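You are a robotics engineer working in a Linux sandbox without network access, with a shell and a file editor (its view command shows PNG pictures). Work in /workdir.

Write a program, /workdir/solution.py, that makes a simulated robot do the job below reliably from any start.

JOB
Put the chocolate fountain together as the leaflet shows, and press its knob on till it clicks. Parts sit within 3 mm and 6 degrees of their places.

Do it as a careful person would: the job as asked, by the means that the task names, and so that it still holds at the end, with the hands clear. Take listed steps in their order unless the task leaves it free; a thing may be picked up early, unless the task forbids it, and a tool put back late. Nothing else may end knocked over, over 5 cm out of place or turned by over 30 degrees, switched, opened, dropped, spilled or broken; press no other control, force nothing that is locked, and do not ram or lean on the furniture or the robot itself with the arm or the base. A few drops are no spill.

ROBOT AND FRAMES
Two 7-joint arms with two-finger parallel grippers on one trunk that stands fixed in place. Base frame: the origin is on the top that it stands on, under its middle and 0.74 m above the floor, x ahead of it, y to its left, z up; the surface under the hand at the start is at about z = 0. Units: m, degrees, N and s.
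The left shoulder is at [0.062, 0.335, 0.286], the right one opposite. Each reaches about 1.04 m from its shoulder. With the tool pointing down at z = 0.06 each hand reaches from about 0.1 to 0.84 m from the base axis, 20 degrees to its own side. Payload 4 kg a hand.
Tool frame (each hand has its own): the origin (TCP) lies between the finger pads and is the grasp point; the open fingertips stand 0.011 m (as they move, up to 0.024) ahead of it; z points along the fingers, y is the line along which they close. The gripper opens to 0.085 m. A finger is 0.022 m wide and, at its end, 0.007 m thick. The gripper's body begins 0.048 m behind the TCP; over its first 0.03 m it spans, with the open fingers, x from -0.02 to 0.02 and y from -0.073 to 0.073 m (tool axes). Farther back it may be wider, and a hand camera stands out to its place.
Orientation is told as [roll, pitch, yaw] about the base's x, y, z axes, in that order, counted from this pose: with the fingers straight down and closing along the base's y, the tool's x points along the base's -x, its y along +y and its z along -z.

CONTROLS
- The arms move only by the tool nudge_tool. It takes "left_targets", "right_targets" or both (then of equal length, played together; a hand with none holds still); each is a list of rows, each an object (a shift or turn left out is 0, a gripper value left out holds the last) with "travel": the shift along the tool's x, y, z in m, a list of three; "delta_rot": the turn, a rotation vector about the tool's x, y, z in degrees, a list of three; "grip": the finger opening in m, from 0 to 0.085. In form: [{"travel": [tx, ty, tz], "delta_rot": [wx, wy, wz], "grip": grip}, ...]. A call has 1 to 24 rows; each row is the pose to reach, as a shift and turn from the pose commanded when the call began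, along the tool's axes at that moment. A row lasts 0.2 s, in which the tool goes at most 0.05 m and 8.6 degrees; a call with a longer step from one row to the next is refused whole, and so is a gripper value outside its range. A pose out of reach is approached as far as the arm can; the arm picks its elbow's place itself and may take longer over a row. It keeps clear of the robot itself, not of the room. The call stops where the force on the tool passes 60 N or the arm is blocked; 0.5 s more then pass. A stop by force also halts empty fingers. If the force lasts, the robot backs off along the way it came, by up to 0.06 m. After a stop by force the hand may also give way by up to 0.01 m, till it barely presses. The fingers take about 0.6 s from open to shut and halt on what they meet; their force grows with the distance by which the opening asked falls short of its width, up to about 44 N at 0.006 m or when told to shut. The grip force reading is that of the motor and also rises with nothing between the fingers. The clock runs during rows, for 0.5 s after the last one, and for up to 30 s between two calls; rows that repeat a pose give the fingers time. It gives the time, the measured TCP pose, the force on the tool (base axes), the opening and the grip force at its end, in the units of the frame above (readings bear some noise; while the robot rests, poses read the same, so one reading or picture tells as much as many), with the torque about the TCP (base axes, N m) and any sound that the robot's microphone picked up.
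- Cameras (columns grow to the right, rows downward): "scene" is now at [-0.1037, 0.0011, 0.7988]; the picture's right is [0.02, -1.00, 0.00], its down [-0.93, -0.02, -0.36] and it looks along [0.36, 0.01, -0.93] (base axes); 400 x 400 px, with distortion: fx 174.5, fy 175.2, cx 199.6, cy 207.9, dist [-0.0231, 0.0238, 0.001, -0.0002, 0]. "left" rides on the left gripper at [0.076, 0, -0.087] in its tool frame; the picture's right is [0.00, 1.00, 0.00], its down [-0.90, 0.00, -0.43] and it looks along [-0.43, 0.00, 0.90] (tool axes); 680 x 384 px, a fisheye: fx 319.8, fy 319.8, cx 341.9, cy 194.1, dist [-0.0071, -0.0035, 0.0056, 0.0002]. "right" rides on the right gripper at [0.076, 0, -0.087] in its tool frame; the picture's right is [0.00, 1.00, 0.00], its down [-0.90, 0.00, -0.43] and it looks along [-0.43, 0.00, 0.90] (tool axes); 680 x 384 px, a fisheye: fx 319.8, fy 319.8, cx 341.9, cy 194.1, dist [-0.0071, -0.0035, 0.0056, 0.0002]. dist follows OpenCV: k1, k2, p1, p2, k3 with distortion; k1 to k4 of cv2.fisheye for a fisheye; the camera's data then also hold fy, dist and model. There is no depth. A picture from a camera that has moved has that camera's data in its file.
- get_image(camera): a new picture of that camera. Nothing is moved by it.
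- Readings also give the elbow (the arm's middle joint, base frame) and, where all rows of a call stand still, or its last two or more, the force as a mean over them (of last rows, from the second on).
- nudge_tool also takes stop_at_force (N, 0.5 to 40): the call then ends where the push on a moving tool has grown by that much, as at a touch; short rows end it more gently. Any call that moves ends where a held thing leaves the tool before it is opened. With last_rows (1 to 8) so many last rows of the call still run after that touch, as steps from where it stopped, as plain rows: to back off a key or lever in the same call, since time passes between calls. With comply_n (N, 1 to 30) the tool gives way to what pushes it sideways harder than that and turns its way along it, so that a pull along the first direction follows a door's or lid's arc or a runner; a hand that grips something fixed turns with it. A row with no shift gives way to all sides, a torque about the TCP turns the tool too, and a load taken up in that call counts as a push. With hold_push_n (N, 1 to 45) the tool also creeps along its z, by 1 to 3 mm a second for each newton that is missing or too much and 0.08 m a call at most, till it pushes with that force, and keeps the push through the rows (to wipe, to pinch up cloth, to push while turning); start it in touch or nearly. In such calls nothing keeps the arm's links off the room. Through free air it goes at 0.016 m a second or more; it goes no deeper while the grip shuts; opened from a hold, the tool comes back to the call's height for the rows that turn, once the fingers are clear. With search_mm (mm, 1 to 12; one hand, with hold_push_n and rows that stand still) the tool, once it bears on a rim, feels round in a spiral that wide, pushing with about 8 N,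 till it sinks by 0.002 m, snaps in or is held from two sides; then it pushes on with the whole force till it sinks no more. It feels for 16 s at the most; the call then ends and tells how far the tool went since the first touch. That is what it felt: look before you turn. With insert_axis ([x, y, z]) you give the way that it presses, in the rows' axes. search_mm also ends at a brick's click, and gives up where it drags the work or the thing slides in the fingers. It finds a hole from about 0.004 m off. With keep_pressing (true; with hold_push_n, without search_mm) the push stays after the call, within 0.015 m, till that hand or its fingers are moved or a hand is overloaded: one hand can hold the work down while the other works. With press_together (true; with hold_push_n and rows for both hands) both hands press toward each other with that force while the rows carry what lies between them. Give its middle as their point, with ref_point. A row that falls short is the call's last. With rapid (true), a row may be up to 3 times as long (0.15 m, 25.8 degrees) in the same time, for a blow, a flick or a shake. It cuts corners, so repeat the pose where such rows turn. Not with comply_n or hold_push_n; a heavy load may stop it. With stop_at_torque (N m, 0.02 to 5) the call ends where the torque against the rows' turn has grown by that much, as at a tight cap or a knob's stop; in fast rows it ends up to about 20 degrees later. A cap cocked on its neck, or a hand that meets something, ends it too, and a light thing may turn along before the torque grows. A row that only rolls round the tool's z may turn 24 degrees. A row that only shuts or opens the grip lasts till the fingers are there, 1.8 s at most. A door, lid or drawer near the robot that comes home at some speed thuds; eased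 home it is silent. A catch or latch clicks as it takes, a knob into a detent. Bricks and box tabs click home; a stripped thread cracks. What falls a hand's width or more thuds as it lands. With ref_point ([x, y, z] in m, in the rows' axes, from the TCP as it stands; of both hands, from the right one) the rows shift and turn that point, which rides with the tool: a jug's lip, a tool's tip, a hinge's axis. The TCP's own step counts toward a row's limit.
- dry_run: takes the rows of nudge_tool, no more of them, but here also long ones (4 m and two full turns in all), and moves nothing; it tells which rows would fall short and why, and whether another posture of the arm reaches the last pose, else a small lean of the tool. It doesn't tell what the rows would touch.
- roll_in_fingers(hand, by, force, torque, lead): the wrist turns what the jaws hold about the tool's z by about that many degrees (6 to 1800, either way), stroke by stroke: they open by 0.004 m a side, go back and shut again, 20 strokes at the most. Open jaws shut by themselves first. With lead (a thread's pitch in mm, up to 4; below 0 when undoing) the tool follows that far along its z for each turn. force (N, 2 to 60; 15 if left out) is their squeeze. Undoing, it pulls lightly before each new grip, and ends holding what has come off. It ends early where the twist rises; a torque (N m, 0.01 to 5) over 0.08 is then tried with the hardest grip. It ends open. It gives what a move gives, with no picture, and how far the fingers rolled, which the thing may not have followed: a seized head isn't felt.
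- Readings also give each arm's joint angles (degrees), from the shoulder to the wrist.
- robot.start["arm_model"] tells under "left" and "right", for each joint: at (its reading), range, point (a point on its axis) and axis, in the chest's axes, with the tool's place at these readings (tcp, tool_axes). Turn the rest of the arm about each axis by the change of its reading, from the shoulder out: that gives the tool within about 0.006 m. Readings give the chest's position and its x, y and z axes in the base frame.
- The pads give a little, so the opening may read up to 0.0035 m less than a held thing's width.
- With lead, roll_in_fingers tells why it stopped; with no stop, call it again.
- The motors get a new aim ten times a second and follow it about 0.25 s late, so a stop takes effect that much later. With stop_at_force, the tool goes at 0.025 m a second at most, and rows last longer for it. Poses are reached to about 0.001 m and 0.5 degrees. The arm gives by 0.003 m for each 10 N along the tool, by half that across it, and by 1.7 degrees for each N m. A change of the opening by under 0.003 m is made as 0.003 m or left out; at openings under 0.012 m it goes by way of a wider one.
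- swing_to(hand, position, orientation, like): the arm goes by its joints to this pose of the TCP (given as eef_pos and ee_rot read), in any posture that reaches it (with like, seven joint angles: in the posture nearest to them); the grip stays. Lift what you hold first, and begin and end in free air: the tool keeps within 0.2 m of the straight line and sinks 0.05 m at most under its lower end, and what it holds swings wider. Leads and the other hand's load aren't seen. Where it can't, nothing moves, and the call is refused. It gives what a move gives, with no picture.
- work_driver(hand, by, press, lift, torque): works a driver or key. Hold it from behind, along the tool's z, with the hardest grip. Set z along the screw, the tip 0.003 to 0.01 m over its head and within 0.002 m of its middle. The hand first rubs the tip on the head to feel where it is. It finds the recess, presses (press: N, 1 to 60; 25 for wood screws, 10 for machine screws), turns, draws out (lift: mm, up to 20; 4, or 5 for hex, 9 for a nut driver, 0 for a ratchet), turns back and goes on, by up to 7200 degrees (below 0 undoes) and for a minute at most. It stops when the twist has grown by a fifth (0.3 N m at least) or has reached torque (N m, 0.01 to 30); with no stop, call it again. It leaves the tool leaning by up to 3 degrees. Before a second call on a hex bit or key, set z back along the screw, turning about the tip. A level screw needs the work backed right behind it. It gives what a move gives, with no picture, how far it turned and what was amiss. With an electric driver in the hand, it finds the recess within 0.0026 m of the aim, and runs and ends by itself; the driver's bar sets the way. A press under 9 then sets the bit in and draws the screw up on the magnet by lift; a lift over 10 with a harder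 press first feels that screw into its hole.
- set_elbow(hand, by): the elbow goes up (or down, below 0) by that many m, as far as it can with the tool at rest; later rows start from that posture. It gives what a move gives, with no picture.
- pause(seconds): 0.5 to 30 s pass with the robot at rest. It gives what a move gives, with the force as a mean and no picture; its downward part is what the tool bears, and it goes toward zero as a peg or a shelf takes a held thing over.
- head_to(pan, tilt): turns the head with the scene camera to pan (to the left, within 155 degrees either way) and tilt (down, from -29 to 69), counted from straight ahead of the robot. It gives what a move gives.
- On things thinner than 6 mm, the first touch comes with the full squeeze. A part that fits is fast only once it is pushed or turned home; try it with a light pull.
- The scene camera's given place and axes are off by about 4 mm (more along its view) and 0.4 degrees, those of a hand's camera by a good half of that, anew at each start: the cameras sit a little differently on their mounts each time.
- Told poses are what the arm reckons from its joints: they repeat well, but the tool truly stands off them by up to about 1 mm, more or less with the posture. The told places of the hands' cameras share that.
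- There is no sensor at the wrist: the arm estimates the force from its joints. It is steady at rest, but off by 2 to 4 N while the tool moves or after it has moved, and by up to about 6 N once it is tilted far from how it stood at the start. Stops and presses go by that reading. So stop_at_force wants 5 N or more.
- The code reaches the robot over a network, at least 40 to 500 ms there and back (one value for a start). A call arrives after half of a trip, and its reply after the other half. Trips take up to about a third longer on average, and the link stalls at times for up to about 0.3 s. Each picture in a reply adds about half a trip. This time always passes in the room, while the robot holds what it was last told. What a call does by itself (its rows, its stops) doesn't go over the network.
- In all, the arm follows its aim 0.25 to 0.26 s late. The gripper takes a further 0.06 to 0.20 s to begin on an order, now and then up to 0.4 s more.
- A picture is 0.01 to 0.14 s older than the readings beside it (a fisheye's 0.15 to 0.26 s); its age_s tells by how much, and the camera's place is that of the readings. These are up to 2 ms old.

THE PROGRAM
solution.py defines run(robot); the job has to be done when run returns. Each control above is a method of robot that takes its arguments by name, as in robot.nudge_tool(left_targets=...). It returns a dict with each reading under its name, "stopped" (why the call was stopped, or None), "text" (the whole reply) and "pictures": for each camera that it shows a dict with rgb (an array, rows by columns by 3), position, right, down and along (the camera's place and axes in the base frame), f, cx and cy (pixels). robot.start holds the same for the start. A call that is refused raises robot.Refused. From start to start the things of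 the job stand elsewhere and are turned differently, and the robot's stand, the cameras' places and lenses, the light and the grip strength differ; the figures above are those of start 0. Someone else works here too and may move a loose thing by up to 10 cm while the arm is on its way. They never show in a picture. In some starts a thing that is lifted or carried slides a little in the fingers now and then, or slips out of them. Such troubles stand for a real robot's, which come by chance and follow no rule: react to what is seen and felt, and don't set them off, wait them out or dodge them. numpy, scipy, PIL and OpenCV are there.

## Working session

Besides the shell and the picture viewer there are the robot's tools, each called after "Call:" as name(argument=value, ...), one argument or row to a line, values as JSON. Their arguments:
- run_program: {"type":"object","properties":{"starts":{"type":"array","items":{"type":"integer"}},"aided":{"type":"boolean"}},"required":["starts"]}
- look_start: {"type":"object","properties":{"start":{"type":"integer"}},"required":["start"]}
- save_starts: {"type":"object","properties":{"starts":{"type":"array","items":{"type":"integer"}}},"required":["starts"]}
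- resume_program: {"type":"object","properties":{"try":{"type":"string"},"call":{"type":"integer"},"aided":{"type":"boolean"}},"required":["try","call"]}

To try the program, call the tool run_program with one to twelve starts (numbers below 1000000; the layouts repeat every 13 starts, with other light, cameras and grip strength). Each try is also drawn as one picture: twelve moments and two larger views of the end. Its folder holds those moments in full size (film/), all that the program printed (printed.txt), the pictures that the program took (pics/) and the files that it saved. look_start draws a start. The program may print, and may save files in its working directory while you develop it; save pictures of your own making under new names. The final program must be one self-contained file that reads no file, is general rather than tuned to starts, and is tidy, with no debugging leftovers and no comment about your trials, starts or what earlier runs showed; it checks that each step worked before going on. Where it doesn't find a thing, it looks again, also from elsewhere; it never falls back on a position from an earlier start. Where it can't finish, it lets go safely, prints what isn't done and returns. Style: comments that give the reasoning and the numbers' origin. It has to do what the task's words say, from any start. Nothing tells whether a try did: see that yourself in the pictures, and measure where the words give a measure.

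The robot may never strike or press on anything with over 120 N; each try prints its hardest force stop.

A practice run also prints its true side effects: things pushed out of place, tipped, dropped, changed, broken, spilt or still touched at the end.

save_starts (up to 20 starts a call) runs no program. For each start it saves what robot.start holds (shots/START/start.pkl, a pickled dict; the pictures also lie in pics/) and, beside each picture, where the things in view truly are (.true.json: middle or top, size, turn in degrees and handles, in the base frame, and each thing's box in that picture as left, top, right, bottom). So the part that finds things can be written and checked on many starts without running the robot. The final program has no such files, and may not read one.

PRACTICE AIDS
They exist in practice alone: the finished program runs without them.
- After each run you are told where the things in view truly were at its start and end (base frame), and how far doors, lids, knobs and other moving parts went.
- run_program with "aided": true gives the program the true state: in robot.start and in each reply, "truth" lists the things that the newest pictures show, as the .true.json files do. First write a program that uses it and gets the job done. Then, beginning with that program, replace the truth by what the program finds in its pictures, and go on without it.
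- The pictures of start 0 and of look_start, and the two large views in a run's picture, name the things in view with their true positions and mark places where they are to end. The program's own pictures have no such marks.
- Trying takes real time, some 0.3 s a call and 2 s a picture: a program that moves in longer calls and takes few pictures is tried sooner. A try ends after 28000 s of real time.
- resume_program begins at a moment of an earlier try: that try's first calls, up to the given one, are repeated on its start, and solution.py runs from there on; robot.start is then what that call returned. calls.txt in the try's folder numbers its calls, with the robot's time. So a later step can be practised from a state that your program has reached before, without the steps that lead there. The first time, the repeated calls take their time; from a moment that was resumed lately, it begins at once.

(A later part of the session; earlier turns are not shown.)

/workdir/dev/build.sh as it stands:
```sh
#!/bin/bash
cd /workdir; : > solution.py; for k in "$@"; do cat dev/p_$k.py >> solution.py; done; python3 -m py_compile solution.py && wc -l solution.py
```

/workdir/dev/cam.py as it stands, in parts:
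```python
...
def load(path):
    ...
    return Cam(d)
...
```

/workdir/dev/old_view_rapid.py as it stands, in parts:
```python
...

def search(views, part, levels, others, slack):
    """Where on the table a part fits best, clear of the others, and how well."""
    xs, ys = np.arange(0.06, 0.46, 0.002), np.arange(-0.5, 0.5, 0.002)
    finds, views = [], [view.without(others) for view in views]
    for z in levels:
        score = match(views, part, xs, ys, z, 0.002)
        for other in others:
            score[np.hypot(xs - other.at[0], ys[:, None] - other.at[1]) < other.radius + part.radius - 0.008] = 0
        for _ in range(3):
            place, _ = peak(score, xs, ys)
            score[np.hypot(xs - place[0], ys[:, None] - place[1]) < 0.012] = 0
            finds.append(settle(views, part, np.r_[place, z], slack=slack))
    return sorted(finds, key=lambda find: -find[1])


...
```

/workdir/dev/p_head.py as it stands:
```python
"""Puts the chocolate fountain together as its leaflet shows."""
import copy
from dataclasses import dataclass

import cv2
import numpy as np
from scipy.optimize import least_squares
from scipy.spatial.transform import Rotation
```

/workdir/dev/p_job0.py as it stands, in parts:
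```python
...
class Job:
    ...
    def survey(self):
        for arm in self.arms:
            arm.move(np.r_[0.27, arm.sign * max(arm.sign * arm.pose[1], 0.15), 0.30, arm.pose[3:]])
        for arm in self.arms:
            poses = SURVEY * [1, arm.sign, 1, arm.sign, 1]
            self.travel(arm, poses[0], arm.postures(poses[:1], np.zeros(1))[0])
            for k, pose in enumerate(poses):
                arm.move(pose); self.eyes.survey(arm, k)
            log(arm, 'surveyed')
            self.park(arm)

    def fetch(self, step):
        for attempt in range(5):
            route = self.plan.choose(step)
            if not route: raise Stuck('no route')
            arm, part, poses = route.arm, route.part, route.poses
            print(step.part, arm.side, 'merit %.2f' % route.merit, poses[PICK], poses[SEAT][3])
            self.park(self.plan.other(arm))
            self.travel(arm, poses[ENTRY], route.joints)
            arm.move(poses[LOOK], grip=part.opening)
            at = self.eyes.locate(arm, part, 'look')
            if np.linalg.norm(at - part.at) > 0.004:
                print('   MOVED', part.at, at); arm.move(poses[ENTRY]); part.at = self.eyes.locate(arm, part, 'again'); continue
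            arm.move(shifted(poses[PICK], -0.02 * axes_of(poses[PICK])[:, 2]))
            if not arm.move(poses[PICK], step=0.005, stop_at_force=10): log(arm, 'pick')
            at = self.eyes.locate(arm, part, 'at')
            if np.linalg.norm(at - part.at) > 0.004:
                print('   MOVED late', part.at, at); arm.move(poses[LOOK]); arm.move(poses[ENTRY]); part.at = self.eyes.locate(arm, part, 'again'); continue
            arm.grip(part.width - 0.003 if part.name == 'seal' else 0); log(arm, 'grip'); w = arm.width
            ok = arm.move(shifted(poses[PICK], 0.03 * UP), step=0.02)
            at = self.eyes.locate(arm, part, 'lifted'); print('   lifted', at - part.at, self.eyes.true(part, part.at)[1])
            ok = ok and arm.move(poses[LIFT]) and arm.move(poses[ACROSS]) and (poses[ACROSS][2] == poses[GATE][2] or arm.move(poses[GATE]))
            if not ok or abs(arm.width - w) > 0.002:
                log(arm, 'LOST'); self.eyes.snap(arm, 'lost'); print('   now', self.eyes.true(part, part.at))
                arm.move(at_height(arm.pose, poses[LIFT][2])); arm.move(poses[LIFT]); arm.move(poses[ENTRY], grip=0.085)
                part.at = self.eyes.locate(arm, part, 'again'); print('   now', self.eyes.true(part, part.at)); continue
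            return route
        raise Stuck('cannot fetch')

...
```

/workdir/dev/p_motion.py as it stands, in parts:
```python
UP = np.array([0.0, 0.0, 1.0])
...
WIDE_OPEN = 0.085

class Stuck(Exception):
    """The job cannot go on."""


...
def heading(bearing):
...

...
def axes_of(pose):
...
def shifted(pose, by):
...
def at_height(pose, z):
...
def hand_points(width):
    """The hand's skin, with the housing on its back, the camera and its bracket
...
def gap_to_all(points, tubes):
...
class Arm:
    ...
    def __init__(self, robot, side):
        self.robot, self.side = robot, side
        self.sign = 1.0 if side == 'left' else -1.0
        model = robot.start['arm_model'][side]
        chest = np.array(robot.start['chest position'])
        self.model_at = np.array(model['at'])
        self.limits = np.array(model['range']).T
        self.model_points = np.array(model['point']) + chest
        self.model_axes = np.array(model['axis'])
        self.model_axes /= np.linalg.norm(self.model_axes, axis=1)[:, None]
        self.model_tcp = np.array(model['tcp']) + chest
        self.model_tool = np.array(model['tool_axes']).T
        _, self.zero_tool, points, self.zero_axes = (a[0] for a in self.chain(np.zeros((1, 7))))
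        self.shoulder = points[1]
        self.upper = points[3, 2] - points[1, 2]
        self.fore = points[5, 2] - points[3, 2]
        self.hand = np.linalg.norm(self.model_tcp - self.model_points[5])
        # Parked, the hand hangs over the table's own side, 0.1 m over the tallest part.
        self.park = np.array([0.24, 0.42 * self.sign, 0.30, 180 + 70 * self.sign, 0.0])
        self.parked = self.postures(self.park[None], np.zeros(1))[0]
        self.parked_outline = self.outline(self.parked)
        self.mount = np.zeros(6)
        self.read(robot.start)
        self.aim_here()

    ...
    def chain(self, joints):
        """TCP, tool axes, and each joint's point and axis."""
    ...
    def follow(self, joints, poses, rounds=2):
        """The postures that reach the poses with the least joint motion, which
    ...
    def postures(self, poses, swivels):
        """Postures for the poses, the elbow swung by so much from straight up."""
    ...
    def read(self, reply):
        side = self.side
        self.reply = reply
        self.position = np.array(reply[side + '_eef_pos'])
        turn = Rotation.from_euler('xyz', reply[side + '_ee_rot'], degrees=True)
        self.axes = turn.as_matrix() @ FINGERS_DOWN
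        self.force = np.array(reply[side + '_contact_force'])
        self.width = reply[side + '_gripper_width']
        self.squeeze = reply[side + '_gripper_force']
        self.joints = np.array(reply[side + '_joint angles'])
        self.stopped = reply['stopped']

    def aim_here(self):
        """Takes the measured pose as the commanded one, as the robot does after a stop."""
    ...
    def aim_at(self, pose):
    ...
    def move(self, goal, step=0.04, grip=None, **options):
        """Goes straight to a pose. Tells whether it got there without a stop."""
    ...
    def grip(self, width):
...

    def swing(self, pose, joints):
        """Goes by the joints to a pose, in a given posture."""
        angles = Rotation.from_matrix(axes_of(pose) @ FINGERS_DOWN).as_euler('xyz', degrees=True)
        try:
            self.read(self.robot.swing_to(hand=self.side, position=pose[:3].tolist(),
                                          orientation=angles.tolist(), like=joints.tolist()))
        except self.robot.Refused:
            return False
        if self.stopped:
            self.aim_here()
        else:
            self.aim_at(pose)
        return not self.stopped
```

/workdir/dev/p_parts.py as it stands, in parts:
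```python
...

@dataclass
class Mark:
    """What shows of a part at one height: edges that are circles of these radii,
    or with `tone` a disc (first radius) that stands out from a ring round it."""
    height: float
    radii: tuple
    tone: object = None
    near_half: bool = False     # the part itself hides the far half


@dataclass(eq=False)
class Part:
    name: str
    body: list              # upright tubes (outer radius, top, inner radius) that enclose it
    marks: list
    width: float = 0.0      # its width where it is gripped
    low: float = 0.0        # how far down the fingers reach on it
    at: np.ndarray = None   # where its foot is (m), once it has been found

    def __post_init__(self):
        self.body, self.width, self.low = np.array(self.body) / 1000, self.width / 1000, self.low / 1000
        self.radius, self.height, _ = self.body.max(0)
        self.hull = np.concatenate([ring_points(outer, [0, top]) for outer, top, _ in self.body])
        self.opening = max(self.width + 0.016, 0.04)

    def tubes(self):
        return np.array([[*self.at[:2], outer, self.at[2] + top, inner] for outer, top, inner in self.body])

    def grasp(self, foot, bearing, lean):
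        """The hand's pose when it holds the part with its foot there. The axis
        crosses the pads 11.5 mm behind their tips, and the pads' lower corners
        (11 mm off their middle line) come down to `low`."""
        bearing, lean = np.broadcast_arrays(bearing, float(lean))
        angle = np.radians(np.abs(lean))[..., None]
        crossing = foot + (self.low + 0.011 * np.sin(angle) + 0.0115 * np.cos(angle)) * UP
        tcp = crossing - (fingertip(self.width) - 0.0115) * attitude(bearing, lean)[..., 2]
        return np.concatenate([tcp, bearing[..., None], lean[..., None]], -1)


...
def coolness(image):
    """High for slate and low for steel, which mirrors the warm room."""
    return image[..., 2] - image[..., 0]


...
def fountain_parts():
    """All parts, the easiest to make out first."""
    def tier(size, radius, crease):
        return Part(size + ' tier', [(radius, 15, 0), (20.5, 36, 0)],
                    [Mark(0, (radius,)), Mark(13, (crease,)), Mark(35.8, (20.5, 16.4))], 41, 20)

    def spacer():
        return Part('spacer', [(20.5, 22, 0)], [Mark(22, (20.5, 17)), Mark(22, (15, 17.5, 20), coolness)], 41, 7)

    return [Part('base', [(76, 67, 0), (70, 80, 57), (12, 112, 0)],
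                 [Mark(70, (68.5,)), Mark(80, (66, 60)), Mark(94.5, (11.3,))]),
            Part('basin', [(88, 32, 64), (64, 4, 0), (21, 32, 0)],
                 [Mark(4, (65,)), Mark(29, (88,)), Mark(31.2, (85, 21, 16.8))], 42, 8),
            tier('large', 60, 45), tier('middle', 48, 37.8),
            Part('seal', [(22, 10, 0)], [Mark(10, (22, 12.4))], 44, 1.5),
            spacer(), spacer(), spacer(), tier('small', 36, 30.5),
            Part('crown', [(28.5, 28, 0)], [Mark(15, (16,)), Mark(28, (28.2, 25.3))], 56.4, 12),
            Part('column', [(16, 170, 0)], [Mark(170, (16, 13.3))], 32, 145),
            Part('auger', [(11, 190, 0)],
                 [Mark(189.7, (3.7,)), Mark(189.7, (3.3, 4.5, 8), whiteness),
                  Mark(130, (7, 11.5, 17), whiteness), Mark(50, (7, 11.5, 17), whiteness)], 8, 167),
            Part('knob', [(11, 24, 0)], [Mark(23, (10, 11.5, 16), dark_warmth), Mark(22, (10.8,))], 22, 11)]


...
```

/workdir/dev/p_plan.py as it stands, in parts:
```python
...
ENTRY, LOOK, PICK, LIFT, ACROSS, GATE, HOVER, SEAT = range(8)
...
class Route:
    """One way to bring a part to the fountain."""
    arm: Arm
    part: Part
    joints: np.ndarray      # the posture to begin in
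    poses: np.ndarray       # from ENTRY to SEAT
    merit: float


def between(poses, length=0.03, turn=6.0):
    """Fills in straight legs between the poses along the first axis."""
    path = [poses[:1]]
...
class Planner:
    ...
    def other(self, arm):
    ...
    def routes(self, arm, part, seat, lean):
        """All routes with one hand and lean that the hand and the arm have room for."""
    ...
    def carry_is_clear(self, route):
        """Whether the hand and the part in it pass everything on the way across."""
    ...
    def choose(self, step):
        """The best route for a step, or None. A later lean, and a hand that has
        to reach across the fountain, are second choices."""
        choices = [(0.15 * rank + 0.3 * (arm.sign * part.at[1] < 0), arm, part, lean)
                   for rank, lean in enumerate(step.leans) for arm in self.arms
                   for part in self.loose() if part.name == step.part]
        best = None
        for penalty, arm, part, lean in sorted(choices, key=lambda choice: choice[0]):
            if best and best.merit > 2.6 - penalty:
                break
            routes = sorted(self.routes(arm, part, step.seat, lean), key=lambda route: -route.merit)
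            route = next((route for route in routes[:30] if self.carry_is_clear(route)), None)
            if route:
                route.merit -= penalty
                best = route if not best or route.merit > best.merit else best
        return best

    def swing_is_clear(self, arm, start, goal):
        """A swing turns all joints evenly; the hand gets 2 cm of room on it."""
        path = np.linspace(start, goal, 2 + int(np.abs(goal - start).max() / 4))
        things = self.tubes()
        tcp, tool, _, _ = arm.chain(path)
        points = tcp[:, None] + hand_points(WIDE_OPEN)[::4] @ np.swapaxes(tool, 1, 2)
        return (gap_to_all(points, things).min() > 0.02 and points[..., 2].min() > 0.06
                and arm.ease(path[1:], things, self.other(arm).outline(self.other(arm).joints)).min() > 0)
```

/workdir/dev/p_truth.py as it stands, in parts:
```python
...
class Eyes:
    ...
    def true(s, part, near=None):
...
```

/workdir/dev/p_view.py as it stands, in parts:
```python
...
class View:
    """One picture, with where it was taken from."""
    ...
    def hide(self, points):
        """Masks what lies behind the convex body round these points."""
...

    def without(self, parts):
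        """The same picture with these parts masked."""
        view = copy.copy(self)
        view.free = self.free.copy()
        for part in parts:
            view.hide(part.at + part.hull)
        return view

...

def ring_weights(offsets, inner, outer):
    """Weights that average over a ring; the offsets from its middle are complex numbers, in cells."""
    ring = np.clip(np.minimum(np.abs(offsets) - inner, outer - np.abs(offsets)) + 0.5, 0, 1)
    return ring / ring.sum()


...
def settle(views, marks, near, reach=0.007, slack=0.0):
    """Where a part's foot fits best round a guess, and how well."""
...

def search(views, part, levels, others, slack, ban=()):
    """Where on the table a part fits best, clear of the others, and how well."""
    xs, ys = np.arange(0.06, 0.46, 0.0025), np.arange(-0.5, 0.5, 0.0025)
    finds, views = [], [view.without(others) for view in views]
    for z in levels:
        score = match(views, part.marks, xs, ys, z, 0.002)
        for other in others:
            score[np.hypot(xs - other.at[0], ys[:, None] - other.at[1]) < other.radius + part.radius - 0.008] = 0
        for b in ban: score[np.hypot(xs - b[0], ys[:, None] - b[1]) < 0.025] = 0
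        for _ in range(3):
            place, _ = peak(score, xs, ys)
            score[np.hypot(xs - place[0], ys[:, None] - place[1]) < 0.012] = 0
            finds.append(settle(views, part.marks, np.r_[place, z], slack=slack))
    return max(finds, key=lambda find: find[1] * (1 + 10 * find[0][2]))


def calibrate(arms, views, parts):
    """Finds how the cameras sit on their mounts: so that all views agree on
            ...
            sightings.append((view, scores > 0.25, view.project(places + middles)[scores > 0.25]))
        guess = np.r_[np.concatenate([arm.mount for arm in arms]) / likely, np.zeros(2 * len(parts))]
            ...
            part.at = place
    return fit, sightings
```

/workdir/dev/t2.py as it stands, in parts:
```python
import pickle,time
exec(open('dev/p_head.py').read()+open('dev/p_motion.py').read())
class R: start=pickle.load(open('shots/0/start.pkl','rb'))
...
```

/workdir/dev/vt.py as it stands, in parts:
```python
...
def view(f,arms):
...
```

```bash
cd /workdir; cp dev/p_plan.py dev/old_plan0.py; python3 - <<'E'
import re
s=open('dev/p_parts.py').read()
s=s.replace('"""High for slate and low for steel, which mirrors the warm room."""','"""High for the slate that shows through a spacer, low for the brown spacer."""')
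s=s.replace('''    at: np.ndarray = None   # where its foot is (m), once it has been found
''','''    grip: float = 0.0       # the opening to ask for; 0 squeezes with all force
    foot: float = 0.0       # a long part's radius at its foot
    at: np.ndarray = None   # where its foot is (m), once it has been found
''')
s=s.replace('''        self.body, self.width, self.low = np.array(self.body) / 1000, self.width / 1000, self.low / 1000
''','''        self.body = np.array(self.body) / 1000
        self.width, self.low, self.grip = self.width / 1000, self.low / 1000, self.grip / 1000
''')
s=s.replace('''    def tubes(self):
        return np.array([[*self.at[:2]''','''    def fills(self, opening):
        """Whether the fingers stand as they do on this part; the pads give by up to 3.5 mm."""
        return max(self.width - 0.0035, self.grip + 0.0007) < opening < self.width + 0.002

    def tubes(self):
        return np.array([[*self.at[:2]''')
s=s.replace("[Mark(10, (22, 12.4))], 44, 1.5),","[Mark(10, (22, 12.4))], 44, 1.5, grip=41),")
s=s.replace("[Mark(170, (16, 13.3))], 32, 145),","[Mark(170, (16, 13.3))], 32, 145, foot=15.2),")
s=s.replace("whiteness)], 8, 167),","whiteness)], 8, 167, foot=9),")
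s=s[:s.index('@dataclass\nclass Step')]+'''@dataclass
class Step:
    part: str
    seat: float     # the part's foot over the base's foot when it is on (m)
    leans: tuple    # leans of the hand that suit, the best first
    sight: str      # the part of the fountain to aim by


# The leaflet's order. To take a ring far down the column, the hand has to lean
# so far that its camera passes beside the column. The basin hides all that it
# could be aimed by, but its hub is 5 mm wider all round than the base's boss.
STEPS = [Step('seal', 0.070, (-25, -15, -35, 0), 'base'),
         Step('basin', 0.080, (-25, -35, -15, 0), None),
         Step('auger', 0.094, (0, -15, -30), 'basin'),
         Step('column', 0.094, (0, -15, -30), 'basin'),
         Step('spacer', 0.112, (-56, -60), 'column'),
         Step('large tier', 0.122, (-56, -50), 'column'),
         Step('spacer', 0.158, (-50, -56), 'column'),
         Step('middle tier', 0.168, (-40, -50, -56), 'column'),
         Step('spacer', 0.204, (-40, -50, -56), 'column'),
         Step('small tier', 0.214, (-40, -30, -50), 'column'),
         Step('crown', 0.250, (-40, -30, -50), 'column'),
         Step('knob', 0.272, (-25, -35, -15, 0), 'auger')]
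'''
open('dev/p_parts.py','w').write(s)

s=open('dev/p_plan.py').read()
s=s.replace('''    merit: float


def between''','''    merit: float
    stage: int = ENTRY      # the pose that the hand is at or on its way to


def between''')
s=s.replace('''            route = next((route for route in routes[:30] if self.carry_is_clear(route)), None)
''','''            route = next((route for route in routes[:30] if self.carry_is_clear(route)
                          and self.swings(arm, route.poses[ENTRY], route.joints)), None)
''')
s=s[:s.index('    def swing_is_clear')]+'''    def swing_is_clear(self, arm, start, goal):
        """A swing turns all joints evenly. The hand gets 2 cm of room on it, also
        over parts that may stand anywhere."""
        path = np.linspace(start, goal, 2 + int(np.abs(goal - start).max() / 4))
        things = self.tubes()
        floor = 0.03 + max([0.03] + [part.height for part in self.parts if part.at is None])
        tcp, tool, _, _ = arm.chain(path)
        points = tcp[:, None] + hand_points(WIDE_OPEN)[::4] @ np.swapaxes(tool, 1, 2)
        return (gap_to_all(points, things).min() > 0.02 and points[..., 2].min() > floor
                and arm.ease(path[1:], things, self.other(arm).parked_outline).min() > 0)

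    def swings(self, arm, pose, joints):
        """The swings that take an empty hand to a pose, directly or by way of
        its parking place; none if there is no clear way."""
        if self.swing_is_clear(arm, arm.joints, joints):
            return [(pose, joints)]
        if self.swing_is_clear(arm, arm.joints, arm.parked) and self.swing_is_clear(arm, arm.parked, joints):
            return [(arm.park, arm.parked), (pose, joints)]
        return []

    def swings_near(self, arm, pose):
        """The same in whatever posture suits, and higher up if the fountain is in the way."""
        for rise in (0.0, 0.05, 0.10):
            poses = np.tile(shifted(pose, rise * UP), (len(Arm.SWIVELS), 1))
            joints = arm.postures(poses, np.array(Arm.SWIVELS))
            ease = arm.ease(joints, self.tubes(), self.other(arm).parked_outline, poses)
            for k in np.argsort(np.abs(joints - arm.joints).max(1) / 300 - ease):
                swings = self.swings(arm, poses[k], joints[k]) if ease[k] > 0 else []
                if swings:
                    return swings
        return []
'''
open('dev/p_plan.py','w').write(s)

s=open('dev/p_view.py').read()
open('dev/old_view_ban.py','w').write(s)
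s=s.replace(', others, slack, ban=()):',', others, slack):').replace('''        for b in ban: score[np.hypot(xs - b[0], ys[:, None] - b[1]) < 0.025] = 0
''','').replace('''    return fit, sightings
''','')
s=s.replace('''def search(views''','''def offset(views, marks, expected):
    """How far a part stands from where it is expected, or None if it isn't there.
    A camera tells only the line that it lies on; the nearest point of that is taken."""
    place, score = settle(views, marks, expected)
    sight = place + marks[0].height / 1000 * UP - views[-1].told_position
    off = place - expected
    off -= sight * (off @ sight) / (sight @ sight)
    return off * [1, 1, 0] if score > SEEN else None


def search(views''')
s=s.replace('''def ring_weights(''','''# A part in plain sight bears out 0.2 to 0.6 of its marks, an empty place under 0.1.
SEEN = 0.12


def ring_weights(''')
open('dev/p_view.py','w').write(s)

s=open('dev/p_head.py').read()
open('dev/p_head.py','w').write(s)
s=open('dev/p_motion.py').read()
s=s.replace('''class Stuck(Exception):
    """The job cannot go on."""
''','''class Surprise(Exception):
    """Things are not as they were seen, so the plan for this step no longer holds."""


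class Stuck(Exception):
    """The job cannot go on."""
''')
s=s.replace('''        self.mount = np.zeros(6)
        self.read''','''        self.mount = np.zeros(6)
        self.clicked = False
        self.read''')
s=s.replace('''        self.reply = reply
''','''        self.clicked |= 'heard:' in reply['text'] and 'snap' in reply['text'].split('heard:')[-1]
''')
s=s.replace('''    def swing(self, pose, joints):''','''    def feel_for_hole(self):
        """Feels round with a held part that bears on a rim, till it sinks."""
        rows = [{'travel': [0.0, 0.0, 0.0]}] * 3
        self.read(self.robot.nudge_tool(**{self.side + '_targets': rows}, hold_push_n=8, search_mm=4,
                                        insert_axis=(-UP @ self.aim_axes).tolist()))
        self.aim_here()

    def look(self):
        # A picture is up to 0.26 s older than its camera's told place, so the arm comes to rest first.
        self.read(self.robot.pause(seconds=0.5))
        return self.robot.get_image(camera=self.side)['pictures'][self.side]

    def swing(self, pose, joints):''')
open('dev/p_motion.py','w').write(s)
E
cat > dev/p_job.py <<'E'


# ---------------------------------------------------------------------------
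# The job
# ---------------------------------------------------------------------------

# Where the left hand looks from (the right one likewise on its side). Together
# the two see every place on the table's front from two sides or more.
VIEWPOINTS = np.array([[0.25, 0.43, 0.25, 270, -20], [0.26, 0.36, 0.25, 220, -20], [0.26, 0.27, 0.25, 250, -20],
                       [0.28, 0.21, 0.25, 320, -20], [0.23, 0.08, 0.25, 270, -20]])
# What a loose part can stand on: the table, or one of the 10 mm boards on it.
LEVELS = (0.0, 0.01)
# How an empty hand gets back to free air from each stage of a route.
WAY_OUT = {ENTRY: [], LOOK: [ENTRY], PICK: [LOOK, ENTRY], LIFT: [LIFT, ENTRY], ACROSS: [ACROSS],
           GATE: [ACROSS], HOVER: [GATE, ACROSS], SEAT: [HOVER, GATE, ACROSS]}
# A part that has caught on a rim stands 10 mm or more over its seat; one that
# is home stops within 4 mm of it, even if it has slid in the fingers.
SEATED = 0.007
TRIES = 6


class Job:
    def __init__(self, robot):
        self.arms = [Arm(robot, 'left'), Arm(robot, 'right')]
        self.parts = fountain_parts()
        self.plan = Planner(self.arms, self.parts)

    def do(self):
        # A swing from the start pose could bring the forearm against the shelf.
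        for arm in self.arms:
            arm.move(np.r_[0.27, arm.sign * max(arm.sign * arm.pose[1], 0.15), 0.30, arm.pose[3:]])
        self.survey(0)
        for step in STEPS:
            for attempt in range(1, TRIES + 1):
                try:
                    self.install(step)
                    break
                except Surprise as what:
                    print(f'The {step.part} {what}.')
                    if attempt == TRIES:
                        raise Stuck(f'the {step.part} would not go on') from what
                    self.survey(attempt)

    def park(self, arms):
        for arm in arms:
            if np.linalg.norm(arm.position - arm.park[:3]) > 0.01:
                swings = self.plan.swings(arm, arm.park, arm.parked)
                if not swings or not arm.swing(*swings[0]):
                    raise Stuck(f'the {arm.side} arm has no clear way back')

    # -- finding everything

    def survey(self, attempt):
        """Looks the table over with both hands; on each new attempt from other places."""
        stack = self.plan.stack
        loose = [part for part in self.parts if part not in stack]
        for part in loose:
            part.at = None
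        self.park(self.arms)
        views = []
        for arm in self.arms:
            for pose in VIEWPOINTS + (attempt + 1) % 3 * np.array([0.02, 0.02, 0, 15, 0]) - [0.02, 0.02, 0, 15, 0]:
                swings = self.plan.swings_near(arm, pose * [1, arm.sign, 1, arm.sign, 1])
                if swings and all(arm.swing(*swing) for swing in swings):
                    views.append(View(arm, arm.look()))
            self.park([arm])
        if stack[0].at is None:
            calibrate(self.arms, views, self.find(views, loose, 0.002))
        self.find(views, loose, 0.0007)

    def find(self, views, loose, slack):
        """Finds the fountain by its widest part, then the loose parts; returns all that were found."""
        stack = self.plan.stack
        widest = max(stack, key=lambda part: part.radius)
        place, score = search(views, widest, [0.0 if widest.at is None else widest.at[2]], [], slack)
        if score > SEEN:
            for part in stack:
                part.at = np.r_[place[:2], (place if part.at is None else part.at)[2]]
        elif widest.at is None:
            raise Stuck('the base is nowhere to be seen')
        found = list(stack)
        for part in loose:
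            place, score = search(views, part, LEVELS, found, slack)
            part.at = place if score > SEEN else None
            found += [part] * (score > SEEN)
        return found

    # -- one step of the leaflet

    def install(self, step):
        route = self.plan.choose(step)
        if not route:
            raise Surprise('is out of sight or of reach')
        try:
            self.take(route)
            self.carry(route, LIFT, ACROSS, GATE)
            self.aim(route, step)
            self.seat(route, step)
            route.arm.grip(route.part.opening)
        finally:
            self.withdraw(route)
        route.part.at = self.plan.stack[0].at + step.seat * UP
        self.plan.stack.append(route.part)
        print(f'The {step.part} is on.')

    def take(self, route):
        """Brings the fingers round the part and shuts them. It may be moved at
        any time, so it is looked at on the way in, and the last stretch stops at a touch."""
        arm, part, poses = route.arm, route.part, route.poses

        def seen_off():
            off = offset([View(arm, arm.look())], part.marks, part.at)
            if off is None or np.linalg.norm(off) > 0.004:
                raise Surprise('is no longer where it was')
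            return off

        self.park([self.plan.other(arm)])
        swings = self.plan.swings(arm, poses[ENTRY], route.joints)
        if not swings or not all(arm.swing(*swing) for swing in swings):
            raise Surprise('could not be reached')
        route.stage = LOOK
        arm.move(poses[LOOK], grip=part.opening)
        off = seen_off()
        poses[PICK:ACROSS, :3] += off
        part.at = part.at + off
        route.stage = PICK
        arm.move(shifted(poses[PICK], -0.035 * axes_of(poses[PICK])[:, 2]))
        seen_off()
        if not arm.move(poses[PICK], step=0.005, stop_at_force=10):
            raise Surprise('was in the way of the fingers')
        # The auger's thin tip can't be made out between the pads.
        if part.width > 0.01:
            seen_off()
        arm.grip(part.grip)
        if not part.fills(arm.width):
            raise Surprise('was not between the fingers')

    def carry(self, route, *stages):
        arm = route.arm
        for route.stage in stages:
            pose = route.poses[route.stage]
            # The first 3 cm go slowly, to draw the part off its board or peg.
            legs = [(at_height(pose, arm.pose[2] + 0.03), 0.02)] * (route.stage == LIFT) + [(pose, 0.04)]
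            arrived = all(np.allclose(goal, arm.pose) or arm.move(goal, step) for goal, step in legs)
            if not route.part.fills(arm.width):
                raise Surprise('slipped out of the fingers')
            if not arrived:
                raise Surprise('was held up on its way')

    def aim(self, route, step):
        """Brings the part over the fountain. One camera sees both, so its own error drops out."""
        arm, part, poses = route.arm, route.part, route.poses
        seat = self.plan.stack[0].at + step.seat * UP
        hang = seat - poses[SEAT, :3]
        part.at, gate = arm.pose[:3] + hang, View(arm, arm.look())
        for target in self.plan.stack:
            if target.name == step.sight:
                marks = [mark for mark in target.marks if target.at[2] + mark.height / 1000 > seat[2] - 0.02]
                off = offset([gate.without([part])], marks, target.at)
                if off is None:
                    raise Surprise(f'found the {target.name} gone from its place')
                poses[HOVER:, :3] += off
        before = arm.position
        self.carry(route, HOVER)
        # The part rides with the camera, so the two pictures show it against two backgrounds.
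        gate.told_position += arm.position - before
        marks = [Mark(0, (part.foot,), near_half=True)] if part.foot else part.marks
        off = offset([gate, View(arm, arm.look())], marks, arm.pose[:3] + hang)
        if off is None:
            return
        if part.foot:
            # A long part whose foot is off along the pads hangs askew: the hand leans to set it upright.
            askew = off @ heading(arm.pose[3])
            poses[HOVER:, 4] += np.degrees(askew / -hang[2])
            off = off - askew * heading(arm.pose[3])
        poses[HOVER:, :3] -= off
        self.carry(route, HOVER)

    @staticmethod
    def lower(arm, pose):
        """Lowers the held part till it rests; tells how far the hand stays over the pose."""
        arm.move(at_height(arm.pose, pose[2] - 0.015), step=0.004, stop_at_force=8)
        return arm.position[2] - pose[2]

    def seat(self, route, step):
        arm, part, seat = route.arm, route.part, route.poses[SEAT]
        route.stage, arm.clicked = SEAT, False
        short = self.lower(arm, seat)
        if short > SEATED and part.fills(arm.width):
            arm.feel_for_hole()
            short = self.lower(arm, seat)
        if not part.fills(arm.width):
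            raise Surprise('slipped out of the fingers')
        if abs(short) > SEATED:
            raise Surprise(f'stopped {1000 * short:.0f} mm over its seat')
        if part.name == 'knob':
            for force in (16, 24, 32):
                if not arm.clicked:
                    arm.move(shifted(arm.pose, -0.016 * UP), step=0.001, stop_at_force=force)
            if not arm.clicked:
                raise Surprise('did not click')

    def withdraw(self, route):
        """Takes the hand back to free air. A part that it still holds goes back to where it stood."""
        arm, part, poses = route.arm, route.part, route.poses
        if route.stage > PICK and part.fills(arm.width):
            for route.stage in range(max(route.stage - 1, LIFT), PICK, -1):
                arm.move(poses[route.stage])
            self.lower(arm, poses[PICK])
            route.stage = PICK
        if route.stage >= PICK and arm.width < part.opening - 0.003:
            arm.grip(part.opening)
        if route.stage == SEAT:
            poses[HOVER] = at_height(arm.pose, poses[HOVER, 2])
        for stage in WAY_OUT[route.stage]:
            if not np.allclose(poses[stage], arm.pose):
                arm.move(poses[stage])


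def run(robot):
    job = Job(robot)
    try:
        job.do()
        job.park(job.arms)
    except Stuck as why:
        left = [step.part for step in STEPS[len(job.plan.stack) - 1:]]
        print(f'Stopped, since {why}. Not put on: {", ".join(left) or "nothing"}.')
E
cat /tmp/a0.txt; cat dev/t3.py
```

```text
base         uncal min 0.30 true min 0.38 med 0.43 false max 0.20 [228. 332.   0.] err max 1.8
basin        uncal min 0.42 true min 0.40 med 0.41 false max 0.15 [235. 333.  10.] err max 2.3
large tier   uncal min 0.44 true min 0.48 med 0.54 false max 0.19 [ 296. -315.    0.] err max 1.6
middle tier  uncal min 0.39 true min 0.41 med 0.47 false max 0.21 [ 458. -170.   10.] err max 1.8
seal         uncal min 0.50 true min 0.49 med 0.63 false max 0.37 [ 155. -152.   10.] err max 1.1
spacer       uncal min 0.44 true min 0.44 med 0.49 false max 0.30 [ 159. -349.   10.] err max 1.1
spacer       uncal min 0.42 true min 0.41 med 0.48 false max 0.30 [ 159. -349.   10.] err max 1.1
spacer       uncal min 0.40 true min 0.41 med 0.45 false max 0.30 [ 159. -349.   10.] err max 1.1
small tier   uncal min 0.28 true min 0.30 med 0.34 false max 0.24 [ 441. -133.   10.] err max 2.0
crown        uncal min 0.32 true min 0.30 med 0.36 false max 0.29 [ 443. -131.   10.] err max 1.9
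column       uncal min 0.35 true min 0.39 med 0.40 false max 0.15 [ 441. -279.    0.] err max 1.1
auger        uncal min 0.00 true min 0.24 med 0.25 false max 0.17 [ 392. -268.   10.] err max 2.0
knob         uncal min 0.00 true min 0.27 med 0.33 false max 0.25 [ 136. -139.    0.] err max 1.5
24.05086374282837
import pickle,time,sys
exec(''.join(open('dev/p_%s.py'%k).read() for k in ('head','motion','parts','plan')))
np.set_printoptions(suppress=True,linewidth=200,precision=3)
class R: start=pickle.load(open('shots/0/start.pkl','rb'))
arms=[Arm(R,'left'),Arm(R,'right')]; parts=fountain_parts()
base=(float(sys.argv[1]),float(sys.argv[2])) if len(sys.argv)>2 else (.2,.01)
XY=[base,(.235,.352),(.283,-.188),(.295,-.318),(.227,-.39),(.155,-.353),(.155,.197),(.155,-.153),(.155,-.219),(.155,-.285),(.23,.197),(.305,.197),(.21,-.288)]
for p,xy in zip(parts,XY): p.at=np.array([*xy,0.01 if p.name!='base' else 0])
pl=Planner(arms,parts)
for a in arms: a.joints=a.parked; print(a.parked.round(), a.ease(a.parked[None],pl.tubes(),pl.other(a).parked_outline))
last=None
for st in STEPS:
    t=time.time(); r=pl.choose(st)
    if r is None: print(st,'NONE'); p=[p for p in pl.loose() if p.name==st.part][0]
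    else:
        p=r.part; a=r.arm
        if last not in (None,a): print('   park clear',pl.swing_is_clear(last,last.joints,last.parked)); last.joints=last.parked
        print(st.part,p.at[:2],a.side,'%.1fs merit %.2f'%(time.time()-t,r.merit),r.poses[PICK][3:],r.poses[SEAT][3],r.joints.round(),'swing',pl.swing_is_clear(a,a.joints,r.joints),end=' ')
        q=r.joints[None]
        for pose in between(np.r_[r.poses,r.poses[[HOVER,GATE,ACROSS]]]): q=a.follow(q,pose[None])
        a.joints=q[0]; print(q[0].round()); last=a
    p.at=parts[0].at+st.seat*UP; pl.stack.append(p)
```

```bash
cd /workdir; python3 - <<'E'
s=open('dev/p_view.py').read()
s=s.replace('''    def without(self, parts):
        """The same picture with these parts masked."""''','''    def without(self, bodies):
        """The same picture with these convex bodies masked."""''').replace('''        for part in parts:
            view.hide(part.at + part.hull)
''','''        for points in bodies:
            view.hide(points)
''').replace("[view.without(others) for view in views]","[view.without([other.at + other.hull for other in others]) for view in views]")
s=s.replace("np.arange(0.06, 0.46, 0.0025)","np.arange(0.06, 0.41, 0.0025)")
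open('dev/p_view.py','w').write(s)
s=open('dev/p_job.py').read()
s=s.replace("part.at, gate = arm.pose[:3] + hang, View(arm, arm.look())","gate = View(arm, arm.look())")
s=s.replace("gate.without([part])","gate.without([arm.position + hang + part.hull])")
s=s.replace('''            for pose in VIEWPOINTS + (attempt + 1) % 3 * np.array([0.02, 0.02, 0, 15, 0]) - [0.02, 0.02, 0, 15, 0]:
''','''            for pose in VIEWPOINTS + (0, 1, -1)[attempt % 3] * np.array([0.02, 0.02, 0, 15, 0]):
''')
s=s.replace('''        for route.stage in stages:
            pose = route.poses[route.stage]
''','''        for stage in stages:
            route.stage, pose = stage, route.poses[stage]
''').replace("* (route.stage == LIFT) +","* (stage == LIFT) +")
s=s.replace('''            for route.stage in range(max(route.stage - 1, LIFT), PICK, -1):
                arm.move(poses[route.stage])
''','''            for stage in range(max(route.stage - 1, LIFT), PICK, -1):
                arm.move(poses[stage])
''')
s=s[:s.index('def run(robot)')]+'''def run(robot):
    job = Job(robot)
    for task in (job.do, job.park):
        try:
            task()
        except Stuck as why:
            left = [step.part for step in STEPS[len(job.plan.stack) - 1:]]
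            print(f'Stopped, since {why}. Still to be put on: {", ".join(left) or "nothing"}.')
'''
s=s.replace('''    def park(self, arms):
        for arm in arms:''','''    def park(self, only=None):
        for arm in [only] if only else self.arms:''').replace("self.park(self.arms)","self.park()").replace("self.park([arm])","self.park(arm)").replace("self.park([self.plan.other(arm)])","self.park(self.plan.other(arm))")
open('dev/p_job.py','w').write(s)
E
ls shots | head -30; python3 - <<'E'
import json,glob
for f in sorted(glob.glob('/workdir/shots/0/pics/*scene*.true.json')):
    t=json.load(open(f)); t=t['things'] if isinstance(t,dict) else t
    for x in t: print({k:v for k,v in x.items() if k!='box'})
E
grep -h "MOVED\|now" runs/00[78]*/printed.txt | cut -c1-150
```

```text
0
1
10
11
12
2
3
4
5
6
7
8
9
{'name': 'chocolate fountain base', 'centre': [0.225, 0.023, 0.056], 'size': [0.152, 0.152, 0.112], 'yaw': -108.0, 'tilt': 0, 'foot_top_z': [0.0, 0.112]}
{'name': 'orange seal ring', 'centre': [0.155, 0.197, 0.015], 'size': [0.044, 0.044, 0.01], 'yaw': -90.0, 'tilt': 0, 'foot_top_z': [0.01, 0.02]}
{'name': 'fountain basin', 'centre': [0.235, 0.352, 0.026], 'size': [0.176, 0.176, 0.032], 'yaw': -90.0, 'tilt': 0, 'foot_top_z': [0.01, 0.042]}
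{'name': 'auger', 'centre': [0.305, 0.197, 0.105], 'size': [0.022, 0.022, 0.19], 'yaw': -90.0, 'tilt': 0, 'foot_top_z': [0.01, 0.2]}
{'name': 'fountain column', 'centre': [0.23, 0.197, 0.095], 'size': [0.032, 0.032, 0.17], 'yaw': -90.0, 'tilt': 0, 'foot_top_z': [0.01, 0.18]}
{'name': 'spacer ring', 'centre': [0.155, -0.153, 0.021], 'size': [0.041, 0.041, 0.022], 'yaw': -90.0, 'tilt': 0, 'foot_top_z': [0.01, 0.032]}
{'name': 'large tier', 'centre': [0.283, -0.188, 0.028], 'size': [0.12, 0.12, 0.036], 'yaw': -90.0, 'tilt': 0, 'foot_top_z': [0.01, 0.046]}
{'name': 'spacer ring', 'centre': [0.155, -0.219, 0.021], 'size': [0.041, 0.041, 0.022], 'yaw': -90.0, 'tilt': 0, 'foot_top_z': [0.01, 0.032]}
{'name': 'middle tier', 'centre': [0.295, -0.318, 0.028], 'size': [0.096, 0.096, 0.036], 'yaw': -90.0, 'tilt': 0, 'foot_top_z': [0.01, 0.046]}
{'name': 'spacer ring', 'centre': [0.155, -0.285, 0.021], 'size': [0.041, 0.041, 0.022], 'yaw': -90.0, 'tilt': 0, 'foot_top_z': [0.01, 0.032]}
{'name': 'small tier', 'centre': [0.227, -0.39, 0.028], 'size': [0.072, 0.072, 0.036], 'yaw': -90.0, 'tilt': 0, 'foot_top_z': [0.01, 0.046]}
{'name': 'fountain crown', 'centre': [0.155, -0.353, 0.024], 'size': [0.056, 0.056, 0.028], 'yaw': -90.0, 'tilt': 0, 'foot_top_z': [0.01, 0.038]}
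{'name': 'auger knob', 'centre': [0.21, -0.288, 0.022], 'size': [0.022, 0.022, 0.024], 'yaw': -90.0, 'tilt': 0, 'foot_top_z': [0.01, 0.034]}
{'name': 'leaflet', 'centre': [0.526, 0.033, 0.133], 'size': [0.42, 0.193, 0.265], 'yaw': -84.0, 'tilt': 0, 'foot_top_z': [0.0, 0.265]}
{'name': 'checked napkin', 'centre': [0.498, -0.354, 0.022], 'corners': [[0.517, -0.465, 0.001], [0.578, -0.282, 0.001], [0.391, -0.235, 0.001], [0.405, -0.42, 0.006]], 'top_z': 0.073, 'own_corners': [[0.587, -0.297, 0.001], [0.525, -0.405, 0.001], [0.519, -0.43, 0.001], [0.391, -0.235, 0.001]], 'lies_open': 0.26}
{'name': 'tiers board', 'centre': [0.235, -0.278, 0.005], 'size': [0.31, 0.23, 0.01], 'yaw': -90.0, 'tilt': 0, 'foot_top_z': [0.0, 0.01]}
   now (array([0.23 , 0.197, 0.01 ]), 0)
   now (array([0.23 , 0.197, 0.01 ]), 0)
   MOVED late [0.155 0.197 0.01 ] [0.183 0.249 0.01 ]
   MOVED late [0.155 0.197 0.01 ] [0.171 0.237 0.01 ]
   MOVED late [ 0.295 -0.318  0.01 ] [ 0.258 -0.243  0.01 ]
   now (array([ 0.283, -0.19 ,  0.01 ]), 0)
   now (array([ 0.283, -0.19 ,  0.01 ]), 0)
   now (array([ 0.199, -0.146,  0.01 ]), 0)
   now (array([ 0.199, -0.146,  0.01 ]), 0)
   MOVED late [ 0.155 -0.153  0.01 ] [ 0.25  -0.169  0.01 ]
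   MOVED late [ 0.295 -0.318  0.01 ] [ 0.285 -0.228  0.01 ]
   MOVED late [0.155 0.197 0.01 ] [0.169 0.222 0.01 ]
   now (array([ 0.218, -0.28 ,  0.01 ]), 0)
   now (array([ 0.218, -0.28 ,  0.01 ]), 0)
   MOVED [ 0.21  -0.288  0.01 ] [ 0.152 -0.298  0.008]
   now (array([ 0.231, -0.392,  0.01 ]), 0)
   now (array([ 0.231, -0.392,  0.01 ]), 0)
   MOVED late [0.235 0.352 0.01 ] [0.247 0.339 0.01 ]
   now (array([0.23 , 0.196, 0.01 ]), 0)
   now (array([0.23 , 0.196, 0.01 ]), 0)
   now (array([ 0.206, -0.206,  0.01 ]), 0)
   now (array([ 0.206, -0.206,  0.01 ]), 0)
```

```bash
cd /workdir; cat > dev/p_dev.py <<'E'


import pickle, sys
np.set_printoptions(suppress=True, linewidth=200, precision=1)
TRUE = {'base': 'chocolate fountain base', 'seal': 'orange seal ring', 'basin': 'fountain basin', 'auger': 'auger', 'column': 'fountain column',
        'spacer': 'spacer ring', 'large tier': 'large tier', 'middle tier': 'middle tier', 'small tier': 'small tier', 'crown': 'fountain crown', 'knob': 'auger knob'}
class D: n = 0; step = 'none'; route = None; truth = []; t = 0; seen = {}; f = open('log.txt', 'w'); job = None
def log(*a): print('t%.0f' % D.t, *a, file=D.f, flush=True)
def things(reply):
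    t = reply.get('truth') or []
    return t['things'] if isinstance(t, dict) else t
def wrap(cls, name):
    def deco(fn):
        old = getattr(cls, name) if isinstance(cls, type) else cls[name]
        new = lambda *a, **k: fn(old, *a, **k)
        if isinstance(cls, type): setattr(cls, name, staticmethod(new) if isinstance(cls.__dict__[name], staticmethod) else new)
        else: cls[name] = new
    return deco
@wrap(Arm, 'read')
def _(old, s, reply):
    old(s, reply); D.t = reply['t']
    extra = [l[:160] for l in reply['text'].split('\n') if l.startswith('heard')]
    if s.stopped or extra: log('   ', s.side[0], s.position * 1000, 'F', s.force, 'w', s.width, (s.stopped or '')[:70], extra)
@wrap(Arm, 'look')
def _(old, s):
    s.read(s.robot.pause(seconds=0.5))
    o = s.robot.get_image(camera=s.side); d = dict(o['pictures'][s.side]); D.truth = things(o)
    tag = 'survey' if D.route is None else D.step.replace(' ', '') + '_' + 'entry look pick lift across gate hover seat'.split()[D.route.stage]
    d.update(tcp=s.position.copy(), Rt=s.axes.copy(), w=s.width, side=s.side, truth=D.truth, pose=s.pose.copy(), mount=s.mount.copy())
    pickle.dump(d, open('shot_%03d_%s.pkl' % (D.n, tag), 'wb')); D.n += 1; D.tag = '%03d_%s' % (D.n - 1, tag)
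    for name in {x['name'] for x in D.truth}:
        now = [x for x in D.truth if x['name'] == name]
        D.seen[name] = now if name != 'spacer ring' or D.route is not None else D.seen.get(name, []) + now
    return o['pictures'][s.side]
def true_err(part, place):
    c = [(np.array(x['centre']) - part.height / 2 * UP, x.get('tilt')) for x in D.seen.get(TRUE[part.name], [])]
    if not c: return ''
    at, tilt = min(c, key=lambda a: np.linalg.norm(a[0] - place))
    return 'err %s%s' % ((place - at) * 1000, ' tilt %s' % tilt if tilt else '')
@wrap(globals(), 'offset')
def _(old, views, marks, expected):
    off = old(views, marks, expected); place, score = settle(views, marks, expected)
    part = next((p for p in D.job.parts if marks[0] is p.marks[0]), D.route.part)
    log('  ', D.tag, part.name, 'score %.2f' % score, 'off', None if off is None else off[:2] * 1000, true_err(part, expected + (0 if off is None else off)))
    return off
@wrap(globals(), 'search')
def _(old, views, part, *a, **k):
    r = old(views, part, *a, **k)
    log('   search', part.name, r[0] * 1000, 'score %.2f' % r[1], true_err(part, r[0]))
    return r
@wrap(Job, 'survey')
def _(old, s, *a):
    D.job = s; D.route = None; D.seen = {}; log('SURVEY', a); n = D.n; old(s, *a); log('  views', D.n - n, [np.r_[x.mount[:3] * 1000, np.degrees(x.mount[3:])] for x in s.arms])
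@wrap(Planner, 'choose')
def _(old, s, step):
    D.step = step.part; r = D.route = old(s, step)
    log(step.part.upper(), r and (r.arm.side, 'merit %.2f' % r.merit, r.poses[PICK] * [1000, 1000, 1000, 1, 1], r.poses[SEAT, 3]))
    return r
@wrap(Job, 'lower')
def _(old, arm, pose):
    r = old(arm, pose); log('   short %.1f' % (r * 1000)); return r
@wrap(Arm, 'grip')
def _(old, s, w):
    old(s, w)
    if w < 0.0415 and w != 0.04: log('   grip', s.width, s.squeeze)
@wrap(Arm, 'feel_for_hole')
def _(old, s):
    old(s); log('   FELT', s.position * 1000)
_print = print
def print(*a, **k):
    if 'file' not in k:
        _print('t%.0f ==' % D.t, *a, file=D.f, flush=True)
        if str(a[0]).endswith(' is on.'): return
    _print(*a, **k)
E
cat > dev/fake.py <<'E'
# kinematic stand-in for the robot: tests the Job's logic and the planner with moved / dropped parts
import pickle,time,sys,os
exec(''.join(open('dev/p_%s.py'%k).read() for k in ('head','motion','parts','plan','view','job')))
np.set_printoptions(suppress=True,linewidth=200,precision=3)
HOME={'base':[(.2,.01)],'basin':[(.235,.352)],'large tier':[(.283,-.188)],'middle tier':[(.295,-.318)],'small tier':[(.227,-.39)],'crown':[(.155,-.353)],'seal':[(.155,.197)],
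      'spacer':[(.155,-.153),(.155,-.219),(.155,-.285)],'column':[(.23,.197)],'auger':[(.305,.197)],'knob':[(.21,-.288)]}
class W: pass
def trial(seed,verbose=False):
    rng=np.random.default_rng(seed)
    class R: start=pickle.load(open('shots/%d/start.pkl'%(seed%13),'rb'))
    job=Job(R); home={k:list(v) for k,v in HOME.items()}
    W.true={p:np.r_[home[p.name].pop(0),0 if p.name=='base' else .01] for p in job.parts}
    W.true[job.parts[0]][:2]=rng.uniform([.185,-.008],[.225,.028])
    W.job=job; W.held=None; W.route=None; W.notes=[]; W.worst=1
    W.move_at=rng.choice([0,1,4,5,6,7,8,9,10,11]); W.slip_at=rng.integers(12) if rng.random()<.7 else -1; W.rng=rng
    job.do(); job.park()
def on_board(xy,r):
    return (abs(xy[0]-.235)<.115-r and abs(xy[1]+.278)<.155-r) or (abs(xy[0]-.235)<.115-r and abs(xy[1]-.302)<.14-r)
def free(p,xy):
    return all(np.hypot(*(xy-a[:2]))>p.radius+q.radius+.004 for q,a in W.true.items() if q is not p and (q not in W.job.plan.stack or q.name in('base','basin')))
def f_move(s,goal,step=.04,grip=None,**o):
    goal=goal.copy(); way=goal-s.pose; way[3]=(way[3]+180)%360-180; ok=True; r=W.route
    if grip is not None: s.width=grip
    k=len(W.job.plan.stack)-1
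    if o.get('stop_at_force') and W.held:
        z=r.poses[SEAT if r.stage==SEAT else PICK][2]
        if goal[2]<z: way[2]=z-s.pose[2]; ok=False; s.clicked=True
    if W.held and k==W.slip_at and r.stage==ACROSS:
        W.slip_at=-1; f=W.rng.uniform(.2,.8); p=W.held
        for _ in range(100):
            xy=(s.pose+way*f*W.rng.uniform(.3,1))[:2]+W.rng.normal(0,.025,2)
            if free(p,xy) and (on_board(xy,p.radius*.5) or not on_board(xy,-p.radius)) and xy[0]>.12 and p.height<.1: W.true[p]=np.r_[xy,.01*on_board(xy,0)]; W.notes.append(('slip',p.name,W.true[p])); break
        way*=f; W.held=None; s.width=p.grip; ok=False
    q=s.joints[None]
    for pose in between(np.stack([s.pose,s.pose+way])): q=s.follow(q,pose[None])
    s.joints=q[0]; s.aim_at(s.pose+way); s.position,s.axes=s.aim_position,s.aim_axes
    if r and r.stage==PICK and k==W.move_at:
        W.move_at=-1; p=r.part
        for _ in range(200):
            xy=W.true[p][:2]+W.rng.uniform(.02,.1)*heading(W.rng.uniform(0,360))[:2]
            if free(p,xy) and on_board(xy,p.radius*.8): W.true[p]=np.r_[xy,.01]; W.notes.append(('moved',p.name,W.true[p])); break
    return ok
def f_grip(s,w):
    p=W.route.part
    if w<p.width: W.held=p; s.width=p.width-.001
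    else: W.held=None; s.width=w
def f_swing(s,pose,joints):
    s.joints=joints; s.aim_at(pose); s.position,s.axes=s.aim_position,s.aim_axes; return True
Arm.move,Arm.grip,Arm.swing,Arm.look=f_move,f_grip,f_swing,lambda s:None
class View:
    def __init__(s,a,p): s.told_position=np.zeros(3)
    def without(s,b): return s
def offset(views,marks,expected):
    if W.route.stage>PICK: return np.zeros(3)
    d=W.true[W.route.part]-expected
    return d if np.linalg.norm(d)<.007 else None
def search(views,part,levels,others,slack):
    W.notes+=[('views',len(views))]*(part.name=='knob' and len(views)<10)
    return (np.r_[W.true[W.job.parts[0]][:2],levels[0]] if len(levels)==1 else W.true[part].copy()),.5
def calibrate(*a): pass
_choose=Planner.choose
def choose(s,step):
    W.route=_choose(s,step)
    if W.route: W.worst=min(W.worst,W.route.merit) if W.worst!=1 else W.route.merit
    return W.route
Planner.choose=choose
_print=print
def print(*a):
    if not a[0].endswith('is on.') and 'no longer' not in a[0] and 'slipped' not in a[0]: W.notes.append(a[0][4:30])
if __name__=='__main__':
  for seed in range(int(sys.argv[1]),int(sys.argv[2])):
    t=time.time()
    try: trial(seed); res='ok'
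    except Stuck as e: res='STUCK %s'%e
    _print(seed,res,'worst merit %.2f'%W.worst,W.notes,'%.0fs'%(time.time()-t),flush=True)
E
export OMP_NUM_THREADS=1 OPENBLAS_NUM_THREADS=1; (timeout 400 python3 dev/fake.py 0 7 > /tmp/f0.txt 2>&1 &); timeout 400 python3 dev/fake.py 7 13; sleep 20; cat /tmp/f0.txt
```

```text
7 ok worst merit 1.48 [('moved', 'middle tier', array([ 0.304, -0.336,  0.01 ])), ('slip', 'small tier', array([ 0.243, -0.244,  0.01 ]))] 34s
8 ok worst merit 1.42 [('moved', 'basin', array([0.207, 0.356, 0.01 ]))] 32s
9 ok worst merit 1.46 [('moved', 'basin', array([0.215, 0.361, 0.01 ]))] 28s
10 ok worst merit 1.49 [('moved', 'small tier', array([ 0.267, -0.344,  0.01 ])), ('slip', 'small tier', array([ 0.275, -0.217,  0.01 ]))] 29s
11 ok worst merit 1.51 [('moved', 'middle tier', array([ 0.283, -0.246,  0.01 ])), ('slip', 'middle tier', array([ 0.296, -0.216,  0.01 ]))] 30s
12 STUCK the seal would not go on worst merit 1.76 [('moved', 'seal', array([0.161, 0.245, 0.01 ])), 'seal is out of sight or of', 'seal is out of sight or of', 'seal is out of sight or of', 'seal is out of sight or of', 'seal is out of sight or of'] 28s
0 ok worst merit 1.45 [('slip', 'seal', array([0.205, 0.122, 0.   ])), ('moved', 'large tier', array([ 0.238, -0.184,  0.01 ]))] 35s
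1 ok worst merit 1.10 [('moved', 'seal', array([0.152, 0.233, 0.01 ]))] 35s
2 ok worst merit 1.45 [('moved', 'spacer', array([ 0.146, -0.22 ,  0.01 ])), ('slip', 'small tier', array([ 0.24 , -0.372,  0.01 ]))] 32s
3 ok worst merit 1.47 [('moved', 'basin', array([0.21 , 0.363, 0.01 ])), ('slip', 'small tier', array([ 0.277, -0.292,  0.01 ]))] 30s
4 ok worst merit 1.44 [('moved', 'knob', array([ 0.161, -0.24 ,  0.01 ])), ('slip', 'knob', array([ 0.144, -0.179,  0.01 ]))] 39s
```

```bash
cd /workdir
dev/build.sh head motion parts plan view job dev; cat /tmp/f0.txt | tail -2
```

```text
1131 solution.py
4 ok worst merit 1.44 [('moved', 'knob', array([ 0.161, -0.24 ,  0.01 ])), ('slip', 'knob', array([ 0.144, -0.179,  0.01 ]))] 39s
5 STUCK the spacer would not go on worst merit 1.41 [('moved', 'spacer', array([ 0.179, -0.153,  0.01 ])), ('slip', 'spacer', array([ 0.178, -0.09 ,  0.   ])), 'spacer is out of sight or ', 'spacer is out of sight or ', 'spacer is out of sight or ', 'spacer is out of sight or ', 'spacer is out of sight or ', 'spacer is out of sight or '] 41s
```

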